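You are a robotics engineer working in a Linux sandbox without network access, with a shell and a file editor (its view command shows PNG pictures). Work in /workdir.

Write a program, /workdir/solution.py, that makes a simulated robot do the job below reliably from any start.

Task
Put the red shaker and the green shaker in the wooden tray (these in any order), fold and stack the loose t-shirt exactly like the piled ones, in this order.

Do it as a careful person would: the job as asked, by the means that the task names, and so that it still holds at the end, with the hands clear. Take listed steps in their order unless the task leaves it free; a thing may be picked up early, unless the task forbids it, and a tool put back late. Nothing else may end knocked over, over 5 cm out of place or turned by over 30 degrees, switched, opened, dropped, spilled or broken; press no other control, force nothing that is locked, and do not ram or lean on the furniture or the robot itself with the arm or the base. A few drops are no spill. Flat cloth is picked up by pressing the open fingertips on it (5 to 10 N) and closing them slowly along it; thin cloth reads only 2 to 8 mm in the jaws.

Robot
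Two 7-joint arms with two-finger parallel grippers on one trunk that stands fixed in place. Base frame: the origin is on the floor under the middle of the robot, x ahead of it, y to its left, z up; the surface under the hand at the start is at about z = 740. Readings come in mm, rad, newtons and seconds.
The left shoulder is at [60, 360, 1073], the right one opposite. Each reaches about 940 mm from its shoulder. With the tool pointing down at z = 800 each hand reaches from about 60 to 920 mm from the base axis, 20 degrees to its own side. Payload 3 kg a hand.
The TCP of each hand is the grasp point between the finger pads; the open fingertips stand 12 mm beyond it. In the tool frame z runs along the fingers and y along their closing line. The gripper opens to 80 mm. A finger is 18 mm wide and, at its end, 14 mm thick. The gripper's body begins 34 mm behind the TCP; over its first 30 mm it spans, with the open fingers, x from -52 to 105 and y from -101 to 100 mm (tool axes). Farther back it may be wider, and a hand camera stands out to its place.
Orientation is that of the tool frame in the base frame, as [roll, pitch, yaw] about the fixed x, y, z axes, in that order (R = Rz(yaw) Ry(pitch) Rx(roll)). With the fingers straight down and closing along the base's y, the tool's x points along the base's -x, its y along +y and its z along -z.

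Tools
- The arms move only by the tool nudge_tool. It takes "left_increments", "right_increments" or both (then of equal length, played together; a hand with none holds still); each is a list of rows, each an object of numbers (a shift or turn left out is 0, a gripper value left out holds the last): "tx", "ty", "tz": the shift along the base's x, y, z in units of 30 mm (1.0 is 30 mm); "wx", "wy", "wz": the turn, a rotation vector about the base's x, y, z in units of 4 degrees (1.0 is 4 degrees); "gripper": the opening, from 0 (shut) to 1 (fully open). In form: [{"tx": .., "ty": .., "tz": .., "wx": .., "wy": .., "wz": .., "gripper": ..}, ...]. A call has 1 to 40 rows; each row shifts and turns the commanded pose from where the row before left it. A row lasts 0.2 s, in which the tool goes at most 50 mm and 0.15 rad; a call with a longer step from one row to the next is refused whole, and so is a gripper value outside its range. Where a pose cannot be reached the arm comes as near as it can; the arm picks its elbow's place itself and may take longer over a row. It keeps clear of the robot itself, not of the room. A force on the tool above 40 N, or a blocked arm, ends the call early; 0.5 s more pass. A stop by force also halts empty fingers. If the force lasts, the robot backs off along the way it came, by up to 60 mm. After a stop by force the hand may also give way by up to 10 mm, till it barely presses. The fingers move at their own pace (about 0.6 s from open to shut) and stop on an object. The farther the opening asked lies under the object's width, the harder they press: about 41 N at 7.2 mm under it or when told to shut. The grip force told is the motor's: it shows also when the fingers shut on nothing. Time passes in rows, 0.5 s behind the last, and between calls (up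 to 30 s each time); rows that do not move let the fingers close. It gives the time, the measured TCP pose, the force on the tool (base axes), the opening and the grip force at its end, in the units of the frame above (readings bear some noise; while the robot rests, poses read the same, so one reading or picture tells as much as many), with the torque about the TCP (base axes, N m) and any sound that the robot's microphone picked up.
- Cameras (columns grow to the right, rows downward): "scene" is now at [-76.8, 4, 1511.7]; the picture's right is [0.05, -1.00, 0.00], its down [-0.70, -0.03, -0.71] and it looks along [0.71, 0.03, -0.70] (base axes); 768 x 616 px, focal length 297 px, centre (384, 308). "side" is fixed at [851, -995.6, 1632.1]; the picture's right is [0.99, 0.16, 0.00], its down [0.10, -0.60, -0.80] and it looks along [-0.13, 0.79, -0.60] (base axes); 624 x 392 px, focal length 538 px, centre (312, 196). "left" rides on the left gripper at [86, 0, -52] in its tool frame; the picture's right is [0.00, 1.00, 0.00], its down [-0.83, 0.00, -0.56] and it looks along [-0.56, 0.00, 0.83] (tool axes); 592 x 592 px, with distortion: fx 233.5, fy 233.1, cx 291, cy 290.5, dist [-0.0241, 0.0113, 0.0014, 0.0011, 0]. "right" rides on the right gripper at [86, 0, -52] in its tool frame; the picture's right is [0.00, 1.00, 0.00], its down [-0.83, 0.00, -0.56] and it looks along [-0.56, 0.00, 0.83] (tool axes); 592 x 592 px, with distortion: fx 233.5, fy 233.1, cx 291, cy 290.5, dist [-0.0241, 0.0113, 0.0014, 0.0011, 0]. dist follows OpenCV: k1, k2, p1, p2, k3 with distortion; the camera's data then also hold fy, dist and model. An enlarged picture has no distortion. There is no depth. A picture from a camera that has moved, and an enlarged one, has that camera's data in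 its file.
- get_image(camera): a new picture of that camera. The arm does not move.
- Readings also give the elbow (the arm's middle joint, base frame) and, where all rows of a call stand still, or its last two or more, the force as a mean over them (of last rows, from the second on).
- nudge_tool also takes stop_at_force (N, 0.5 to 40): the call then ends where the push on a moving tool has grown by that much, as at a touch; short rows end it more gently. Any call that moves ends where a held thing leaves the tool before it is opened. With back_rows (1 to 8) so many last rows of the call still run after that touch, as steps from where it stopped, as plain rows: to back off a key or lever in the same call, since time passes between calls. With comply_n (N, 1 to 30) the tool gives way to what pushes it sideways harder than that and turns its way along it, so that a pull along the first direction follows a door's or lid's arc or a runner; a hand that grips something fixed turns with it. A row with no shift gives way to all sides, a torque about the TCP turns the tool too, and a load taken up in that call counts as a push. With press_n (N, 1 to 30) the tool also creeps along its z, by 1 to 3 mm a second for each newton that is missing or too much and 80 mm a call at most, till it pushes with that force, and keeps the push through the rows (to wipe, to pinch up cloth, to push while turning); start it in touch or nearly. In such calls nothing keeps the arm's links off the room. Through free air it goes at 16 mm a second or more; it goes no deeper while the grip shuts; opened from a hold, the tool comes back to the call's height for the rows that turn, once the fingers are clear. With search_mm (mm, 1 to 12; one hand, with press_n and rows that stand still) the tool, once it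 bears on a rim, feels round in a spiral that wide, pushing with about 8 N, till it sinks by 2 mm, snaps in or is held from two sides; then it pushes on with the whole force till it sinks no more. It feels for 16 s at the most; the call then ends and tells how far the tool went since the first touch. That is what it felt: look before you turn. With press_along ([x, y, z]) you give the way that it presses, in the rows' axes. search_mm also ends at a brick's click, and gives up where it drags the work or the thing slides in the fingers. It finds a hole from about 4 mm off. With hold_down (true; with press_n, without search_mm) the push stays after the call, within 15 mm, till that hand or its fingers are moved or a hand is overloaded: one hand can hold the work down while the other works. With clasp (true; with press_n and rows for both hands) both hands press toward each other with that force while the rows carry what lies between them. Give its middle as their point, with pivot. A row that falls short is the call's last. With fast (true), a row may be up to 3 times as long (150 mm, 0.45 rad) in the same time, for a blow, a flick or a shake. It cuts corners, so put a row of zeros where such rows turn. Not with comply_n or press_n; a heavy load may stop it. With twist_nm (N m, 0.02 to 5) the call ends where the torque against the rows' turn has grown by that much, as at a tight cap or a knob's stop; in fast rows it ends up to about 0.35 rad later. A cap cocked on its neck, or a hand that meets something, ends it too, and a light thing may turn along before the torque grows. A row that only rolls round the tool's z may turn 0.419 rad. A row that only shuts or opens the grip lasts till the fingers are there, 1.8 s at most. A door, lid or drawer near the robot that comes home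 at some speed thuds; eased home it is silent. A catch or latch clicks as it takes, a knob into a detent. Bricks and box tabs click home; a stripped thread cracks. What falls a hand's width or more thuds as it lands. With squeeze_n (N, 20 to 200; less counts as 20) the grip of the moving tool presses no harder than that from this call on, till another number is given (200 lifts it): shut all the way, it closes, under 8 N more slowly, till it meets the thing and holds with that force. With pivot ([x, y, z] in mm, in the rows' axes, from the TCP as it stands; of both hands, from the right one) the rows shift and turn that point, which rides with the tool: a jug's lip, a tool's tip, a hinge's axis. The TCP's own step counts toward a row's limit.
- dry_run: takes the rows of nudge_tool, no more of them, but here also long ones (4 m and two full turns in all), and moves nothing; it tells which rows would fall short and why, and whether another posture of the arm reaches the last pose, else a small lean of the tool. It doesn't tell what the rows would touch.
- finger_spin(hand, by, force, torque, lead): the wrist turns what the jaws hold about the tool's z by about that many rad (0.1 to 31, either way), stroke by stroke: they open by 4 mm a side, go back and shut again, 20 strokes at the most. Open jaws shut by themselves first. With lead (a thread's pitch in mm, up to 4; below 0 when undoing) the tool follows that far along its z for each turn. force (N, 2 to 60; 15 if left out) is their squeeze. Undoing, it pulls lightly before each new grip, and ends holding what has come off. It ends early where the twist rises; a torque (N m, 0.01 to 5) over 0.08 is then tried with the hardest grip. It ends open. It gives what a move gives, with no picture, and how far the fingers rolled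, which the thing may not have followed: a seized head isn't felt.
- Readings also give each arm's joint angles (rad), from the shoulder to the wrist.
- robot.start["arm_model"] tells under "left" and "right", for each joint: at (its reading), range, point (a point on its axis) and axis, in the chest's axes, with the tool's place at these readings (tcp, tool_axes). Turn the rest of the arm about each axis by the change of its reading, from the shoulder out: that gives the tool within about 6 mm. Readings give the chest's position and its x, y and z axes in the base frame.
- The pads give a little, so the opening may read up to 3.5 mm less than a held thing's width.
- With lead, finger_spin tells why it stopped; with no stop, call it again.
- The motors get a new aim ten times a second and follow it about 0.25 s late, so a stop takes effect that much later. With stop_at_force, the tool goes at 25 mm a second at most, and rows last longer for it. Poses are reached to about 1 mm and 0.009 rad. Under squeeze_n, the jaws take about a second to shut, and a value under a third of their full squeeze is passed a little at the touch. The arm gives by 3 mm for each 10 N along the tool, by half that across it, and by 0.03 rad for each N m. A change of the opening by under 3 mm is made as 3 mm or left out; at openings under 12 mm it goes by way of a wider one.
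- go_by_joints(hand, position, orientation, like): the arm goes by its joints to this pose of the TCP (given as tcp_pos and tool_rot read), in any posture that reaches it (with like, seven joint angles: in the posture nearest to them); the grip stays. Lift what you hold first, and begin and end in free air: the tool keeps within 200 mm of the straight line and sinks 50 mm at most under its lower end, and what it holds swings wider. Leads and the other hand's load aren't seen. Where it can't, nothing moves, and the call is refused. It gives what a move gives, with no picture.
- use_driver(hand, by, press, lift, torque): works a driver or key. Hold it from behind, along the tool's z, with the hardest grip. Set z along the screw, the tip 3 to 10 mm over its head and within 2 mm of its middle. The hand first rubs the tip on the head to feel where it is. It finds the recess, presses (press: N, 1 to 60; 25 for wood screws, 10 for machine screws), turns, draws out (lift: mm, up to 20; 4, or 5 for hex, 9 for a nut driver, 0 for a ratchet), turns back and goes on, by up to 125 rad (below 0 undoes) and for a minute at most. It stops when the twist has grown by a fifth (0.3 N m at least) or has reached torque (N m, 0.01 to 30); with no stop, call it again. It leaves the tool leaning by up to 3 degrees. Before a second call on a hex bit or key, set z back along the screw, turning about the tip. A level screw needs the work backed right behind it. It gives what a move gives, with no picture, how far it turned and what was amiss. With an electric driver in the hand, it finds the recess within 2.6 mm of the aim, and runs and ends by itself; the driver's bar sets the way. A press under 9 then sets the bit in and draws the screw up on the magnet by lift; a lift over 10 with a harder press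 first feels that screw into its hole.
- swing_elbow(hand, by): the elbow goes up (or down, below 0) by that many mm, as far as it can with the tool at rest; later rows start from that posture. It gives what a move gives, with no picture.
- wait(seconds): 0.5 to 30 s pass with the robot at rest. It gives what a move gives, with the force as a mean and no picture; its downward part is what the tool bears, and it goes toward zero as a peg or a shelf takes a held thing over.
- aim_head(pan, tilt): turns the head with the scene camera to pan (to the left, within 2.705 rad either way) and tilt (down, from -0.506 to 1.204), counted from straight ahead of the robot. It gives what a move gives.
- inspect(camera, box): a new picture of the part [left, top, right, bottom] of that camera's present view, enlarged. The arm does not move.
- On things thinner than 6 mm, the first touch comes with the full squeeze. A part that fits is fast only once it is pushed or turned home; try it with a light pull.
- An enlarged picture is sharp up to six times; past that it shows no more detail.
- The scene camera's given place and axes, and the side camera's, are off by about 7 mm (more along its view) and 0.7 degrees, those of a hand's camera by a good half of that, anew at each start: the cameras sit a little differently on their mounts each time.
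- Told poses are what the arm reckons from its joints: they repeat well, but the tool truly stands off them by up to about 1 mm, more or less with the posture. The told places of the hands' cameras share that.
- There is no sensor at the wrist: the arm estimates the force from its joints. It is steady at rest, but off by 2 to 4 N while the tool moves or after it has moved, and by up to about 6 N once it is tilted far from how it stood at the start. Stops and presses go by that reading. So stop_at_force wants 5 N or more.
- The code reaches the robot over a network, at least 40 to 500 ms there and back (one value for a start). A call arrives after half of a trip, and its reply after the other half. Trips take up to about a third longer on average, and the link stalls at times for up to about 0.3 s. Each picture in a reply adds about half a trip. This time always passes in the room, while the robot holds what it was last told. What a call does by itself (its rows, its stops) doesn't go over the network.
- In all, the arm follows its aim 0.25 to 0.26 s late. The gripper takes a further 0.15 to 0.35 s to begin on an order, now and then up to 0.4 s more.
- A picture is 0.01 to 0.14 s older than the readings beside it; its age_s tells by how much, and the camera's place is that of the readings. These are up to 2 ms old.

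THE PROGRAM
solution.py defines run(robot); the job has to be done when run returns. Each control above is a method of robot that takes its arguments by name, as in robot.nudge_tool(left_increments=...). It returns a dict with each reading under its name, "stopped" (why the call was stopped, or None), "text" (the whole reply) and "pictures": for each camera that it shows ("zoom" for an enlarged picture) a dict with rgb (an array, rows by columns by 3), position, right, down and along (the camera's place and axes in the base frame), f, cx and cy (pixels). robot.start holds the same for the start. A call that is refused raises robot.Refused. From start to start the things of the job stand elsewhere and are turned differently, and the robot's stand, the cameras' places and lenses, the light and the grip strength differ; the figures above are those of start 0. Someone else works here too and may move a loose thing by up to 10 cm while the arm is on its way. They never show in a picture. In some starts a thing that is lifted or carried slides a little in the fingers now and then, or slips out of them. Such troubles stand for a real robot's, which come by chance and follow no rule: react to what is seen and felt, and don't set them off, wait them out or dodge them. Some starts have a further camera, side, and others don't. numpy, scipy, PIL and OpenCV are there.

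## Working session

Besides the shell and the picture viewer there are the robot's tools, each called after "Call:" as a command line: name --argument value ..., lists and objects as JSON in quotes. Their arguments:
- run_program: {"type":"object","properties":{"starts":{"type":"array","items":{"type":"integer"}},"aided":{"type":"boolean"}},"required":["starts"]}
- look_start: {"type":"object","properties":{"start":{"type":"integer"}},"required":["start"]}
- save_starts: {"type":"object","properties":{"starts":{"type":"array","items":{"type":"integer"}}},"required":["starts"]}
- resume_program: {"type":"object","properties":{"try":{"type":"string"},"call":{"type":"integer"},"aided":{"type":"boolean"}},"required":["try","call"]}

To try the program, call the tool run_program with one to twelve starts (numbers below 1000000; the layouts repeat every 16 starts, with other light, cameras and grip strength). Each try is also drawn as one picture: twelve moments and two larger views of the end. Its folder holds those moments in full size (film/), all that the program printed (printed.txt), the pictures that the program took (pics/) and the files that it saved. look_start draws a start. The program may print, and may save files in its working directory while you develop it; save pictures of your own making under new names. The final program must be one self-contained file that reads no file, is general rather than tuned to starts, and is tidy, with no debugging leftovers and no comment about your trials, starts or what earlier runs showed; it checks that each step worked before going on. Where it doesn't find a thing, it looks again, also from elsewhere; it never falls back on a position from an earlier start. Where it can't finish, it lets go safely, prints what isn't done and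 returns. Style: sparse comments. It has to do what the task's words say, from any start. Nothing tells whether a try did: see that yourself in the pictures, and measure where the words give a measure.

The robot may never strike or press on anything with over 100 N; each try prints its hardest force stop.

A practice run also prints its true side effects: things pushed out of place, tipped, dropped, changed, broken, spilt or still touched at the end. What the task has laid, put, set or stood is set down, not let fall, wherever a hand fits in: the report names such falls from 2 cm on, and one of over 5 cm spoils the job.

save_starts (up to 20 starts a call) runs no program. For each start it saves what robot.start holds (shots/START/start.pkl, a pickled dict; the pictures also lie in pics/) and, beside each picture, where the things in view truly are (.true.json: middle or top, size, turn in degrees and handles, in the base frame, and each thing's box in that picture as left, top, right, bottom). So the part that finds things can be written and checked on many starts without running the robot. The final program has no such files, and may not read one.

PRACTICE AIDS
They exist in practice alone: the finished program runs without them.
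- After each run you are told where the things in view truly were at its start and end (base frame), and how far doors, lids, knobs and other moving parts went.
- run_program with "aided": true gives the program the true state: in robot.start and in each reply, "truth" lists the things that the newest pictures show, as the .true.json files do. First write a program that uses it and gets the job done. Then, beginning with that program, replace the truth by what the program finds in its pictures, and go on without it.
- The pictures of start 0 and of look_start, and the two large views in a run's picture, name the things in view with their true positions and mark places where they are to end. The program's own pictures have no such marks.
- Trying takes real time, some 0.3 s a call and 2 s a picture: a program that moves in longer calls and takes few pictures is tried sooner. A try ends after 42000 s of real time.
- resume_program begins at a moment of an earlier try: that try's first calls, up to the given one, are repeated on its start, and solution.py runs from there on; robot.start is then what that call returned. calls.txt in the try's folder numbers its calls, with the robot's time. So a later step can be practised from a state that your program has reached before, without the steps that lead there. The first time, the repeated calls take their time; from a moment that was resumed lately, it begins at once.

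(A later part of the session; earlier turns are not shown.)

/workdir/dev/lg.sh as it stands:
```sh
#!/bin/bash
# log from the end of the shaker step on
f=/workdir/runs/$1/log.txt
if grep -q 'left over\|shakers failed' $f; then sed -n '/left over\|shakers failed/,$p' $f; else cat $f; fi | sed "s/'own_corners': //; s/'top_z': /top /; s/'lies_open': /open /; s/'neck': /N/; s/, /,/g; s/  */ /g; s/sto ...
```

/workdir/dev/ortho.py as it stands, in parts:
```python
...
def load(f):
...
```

View /workdir/tmp/m.png

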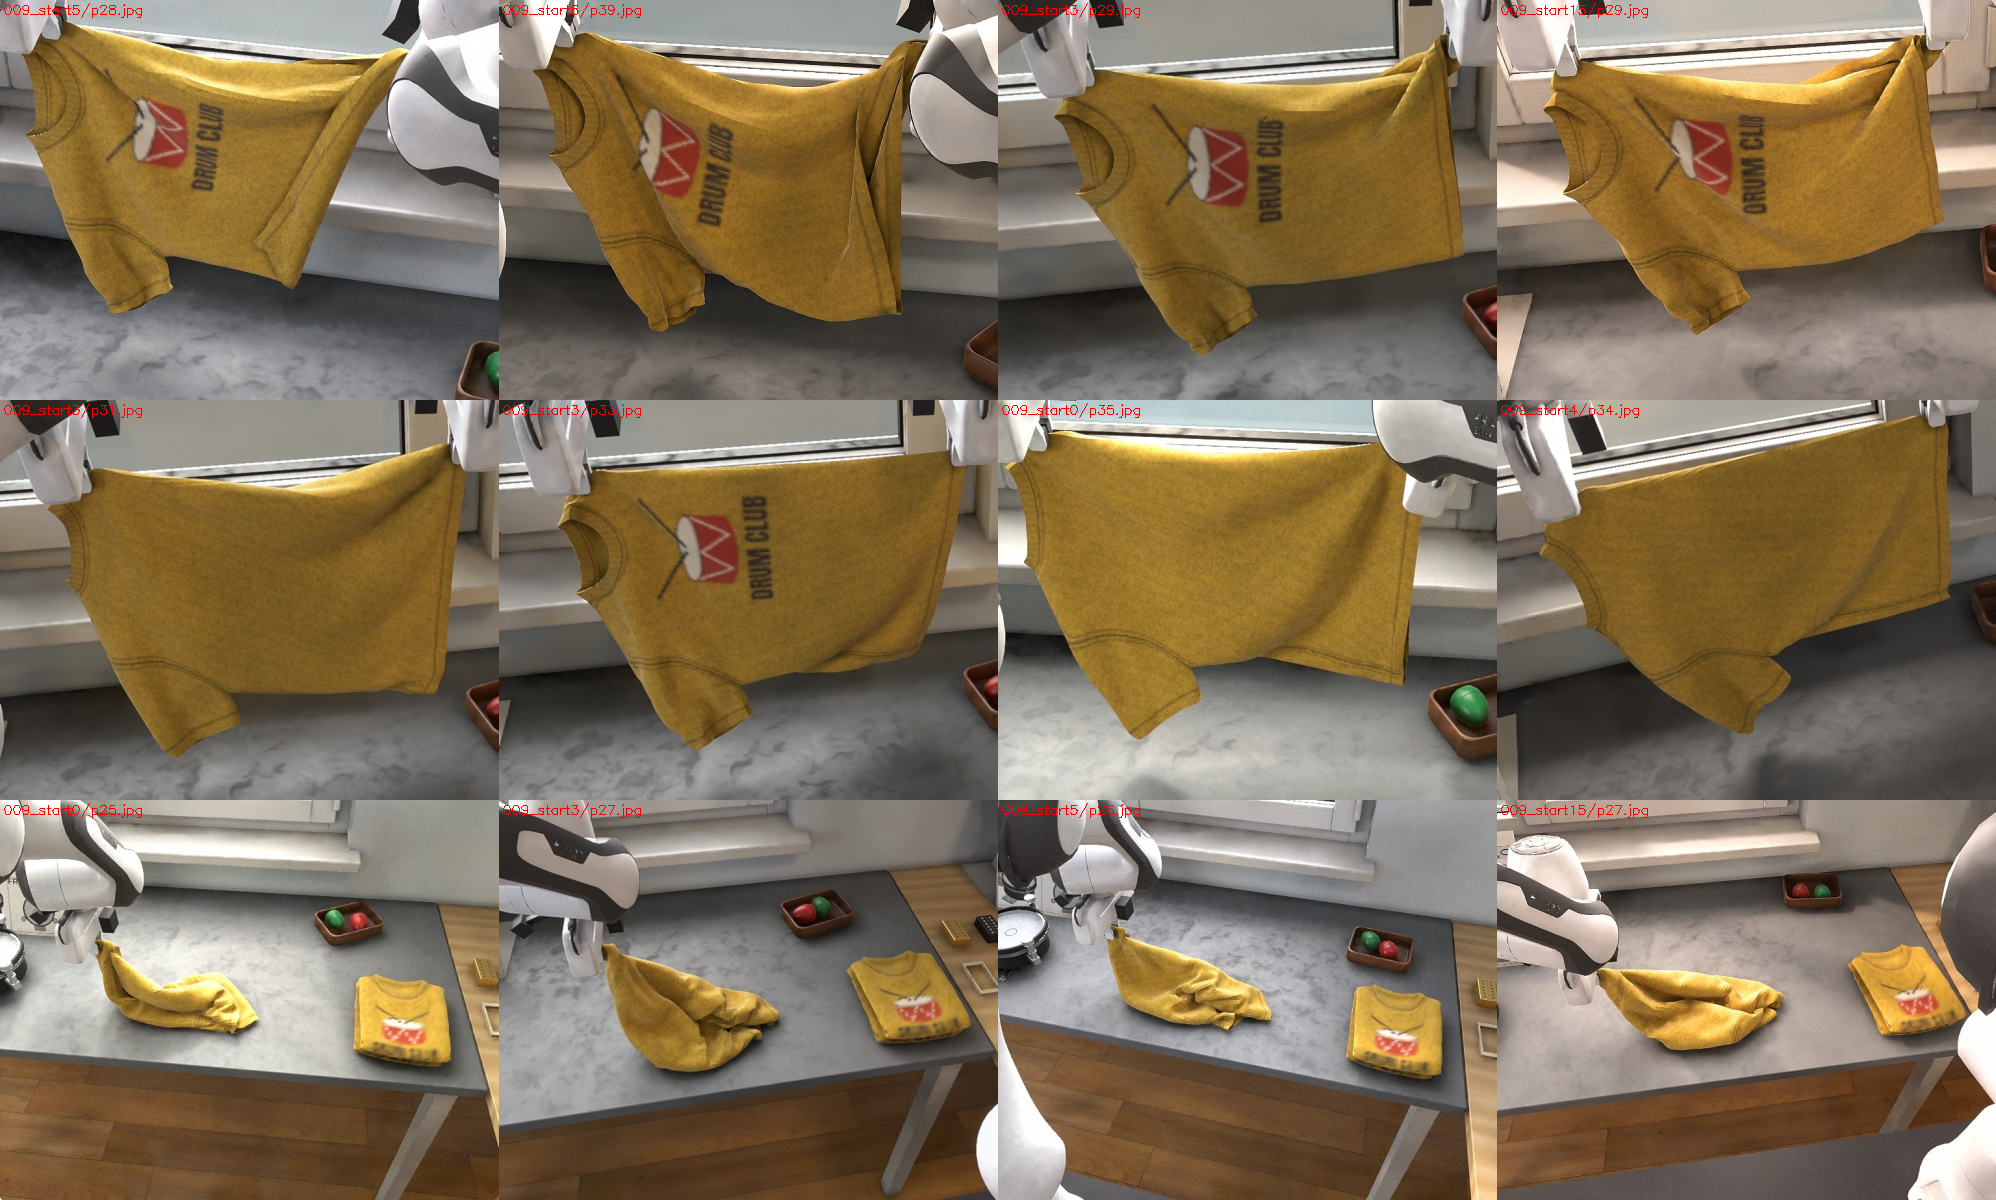

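```bash
cd /workdir && cp -r src tmp/src_009 && grep -n "class Grid" -A32 src/a2_calib.py && python3 - <<'EOF'
import pickle
d,st,cam,m=pickle.load(open('/workdir/runs/009_start0/p41.pkl','rb'))
for t in st['truth']:
    if 'shirt' in t['name']: print(t)
EOF
grep -h 'Lfar' runs/008_start0/log.txt runs/008_start1/log.txt | cut -c1-210; dev/lg.sh 009_start15 | grep 'side -\?1'
```

```text
4:class Grid:
5-    """A map of a level surface, x along its rows' index and y along its columns'."""
6-
7-    def __init__(self, low, high, cell):
8-        self.low, self.cell = np.asarray(low, float), cell
9-        self.shape = tuple(np.ceil((np.asarray(high) - low) / cell).astype(int))
10-        self.xy = self.place(np.stack(np.indices(self.shape), -1))
11-
12-    def place(self, index):
13-        return self.low + np.asarray(index) * self.cell
14-
15-    def index(self, xy):
16-        return (np.asarray(xy)[..., :2] - self.low) / self.cell
17-
18-    def points(self, z):
19-        return np.dstack([self.xy, np.full(self.shape, z)])
20-
21-    def sample(self, picture, image, z):
22-        pixels = picture.project(self.points(z)).astype(np.float32)
23-        return cv2.remap(image.astype(np.float32), pixels[..., 0], pixels[..., 1], cv2.INTER_LINEAR)
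24-
25-    def at(self, image, xy, outside=0.0):
26-        index = np.moveaxis(self.index(xy), -1, 0)
27-        return ndimage.map_coordinates(image, index, np.float32, order=1, cval=outside)
28-
29-    def fill(self, polygon):
30-        corners = np.round(self.index(polygon)[:, ::-1] * 16).astype(np.int32)
31-        return cv2.fillPoly(np.zeros(self.shape, np.uint8), [corners], 1, shift=4) > 0
32-
33-
34-def texture_map(picture, grid, z, on_hand):
35-    """The picture's fine texture seen from above, and where it can be trusted."""
36-    usable = np.ones(picture.light.shape, np.float32)
{'name': 'yellow t-shirt', 'centre': [569.0, 279.0, 754.0], 'corners': [[474.0, 378.0, 746.0], [468.0, 183.0, 741.0], [666.0, 199.0, 768.0], [644.0, 386.0, 750.0]], 'top_z': 787.0, 'own_corners': [[611.0, 359.0, 777.0], [477.0, 348.0, 772.0], [622.0, 311.0, 746.0], [527.0, 293.0, 760.0]], 'lies_open': 0.28, 'neck': [559.0, 393.0, 742.0]}
[2.4|8] Lfar y-100 v0.00 | every row is in reach
[2.4|9] Lfar y-100 v0.20 | every row is in reach
[2.4|10] Lfar y-100 v0.35 | every row is in reach
[2.4|15] Lfar y50 v0.00 | left hand would fall short: row 8 (row 8: the arm would meet the other arm; short by 19.0 mm and 0.087 rad; another posture of the arm reaches the last pose) right hand would fall shor
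[2.4|17] Lfar y50 v0.20 | every row is in reach
[2.4|17] Lfar y50 v0.35 | every row is in reach
[2.4|20] Lfar y200 v0.00 | every row is in reach
[2.4|22] Lfar y200 v0.20 | every row is in reach
[2.4|23] Lfar y200 v0.35 | every row is in reach
[2.4|27] Lfar y350 v0.00 | left hand would fall short: row 8 (row 8: the arm would meet the other arm; short by 27.0 mm and 0.209 rad; another posture of the arm reaches the last pose) right hand would fall sho
[2.4|31] Lfar y350 v0.20 | left hand would fall short: row 9 (row 9: the arm would meet the other arm; short by 60.0 mm and 0.0 rad; another posture of the arm reaches the last pose) right hand would fall short
[2.4|32] Lfar y350 v0.35 | every row is in reach
[3.6|9] Lfar y-100 lean y 0.15 | every row is in reach
[3.6|10] Lfar y-100 lean y 0.30 | every row is in reach
[3.6|12] Lfar y50 lean y 0.15 | every row is in reach
[3.6|14] Lfar y50 lean y 0.30 | every row is in reach
[3.6|15] Lfar y200 lean y 0.15 | every row is in reach
[3.6|16] Lfar y200 lean y 0.30 | every row is in reach
[3.6|20] Lfar y350 lean y 0.15 | right hand would fall short: row 8 (row 8: the arm would meet the other arm; short by 11.0 mm and 0.0 rad; another posture of the arm reaches the last pose)
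[3.6|21] Lfar y350 lean y 0.30 | every row is in reach
[181.9|1750] side 1 [0.81 0.15 0. 0. ]
[181.9|1750] side -1 [1. 0.99 0. 0. ]
[217.3|2295] side 1 [0.26 0. 0.22 0. ]
[217.3|2295] side -1 [0.99 0.97 0.57 0.04]
[253.3|2901] side 1 [0.46 0. 0.98 0.57]
[253.3|2901] side -1 [0.99 0.26 0.99 0.99]
[364.5|5218] side 1 [0.97 0.99 0.13 0.92]
[364.5|5218] side -1 [0.96 0.01 0. 0. ]
```

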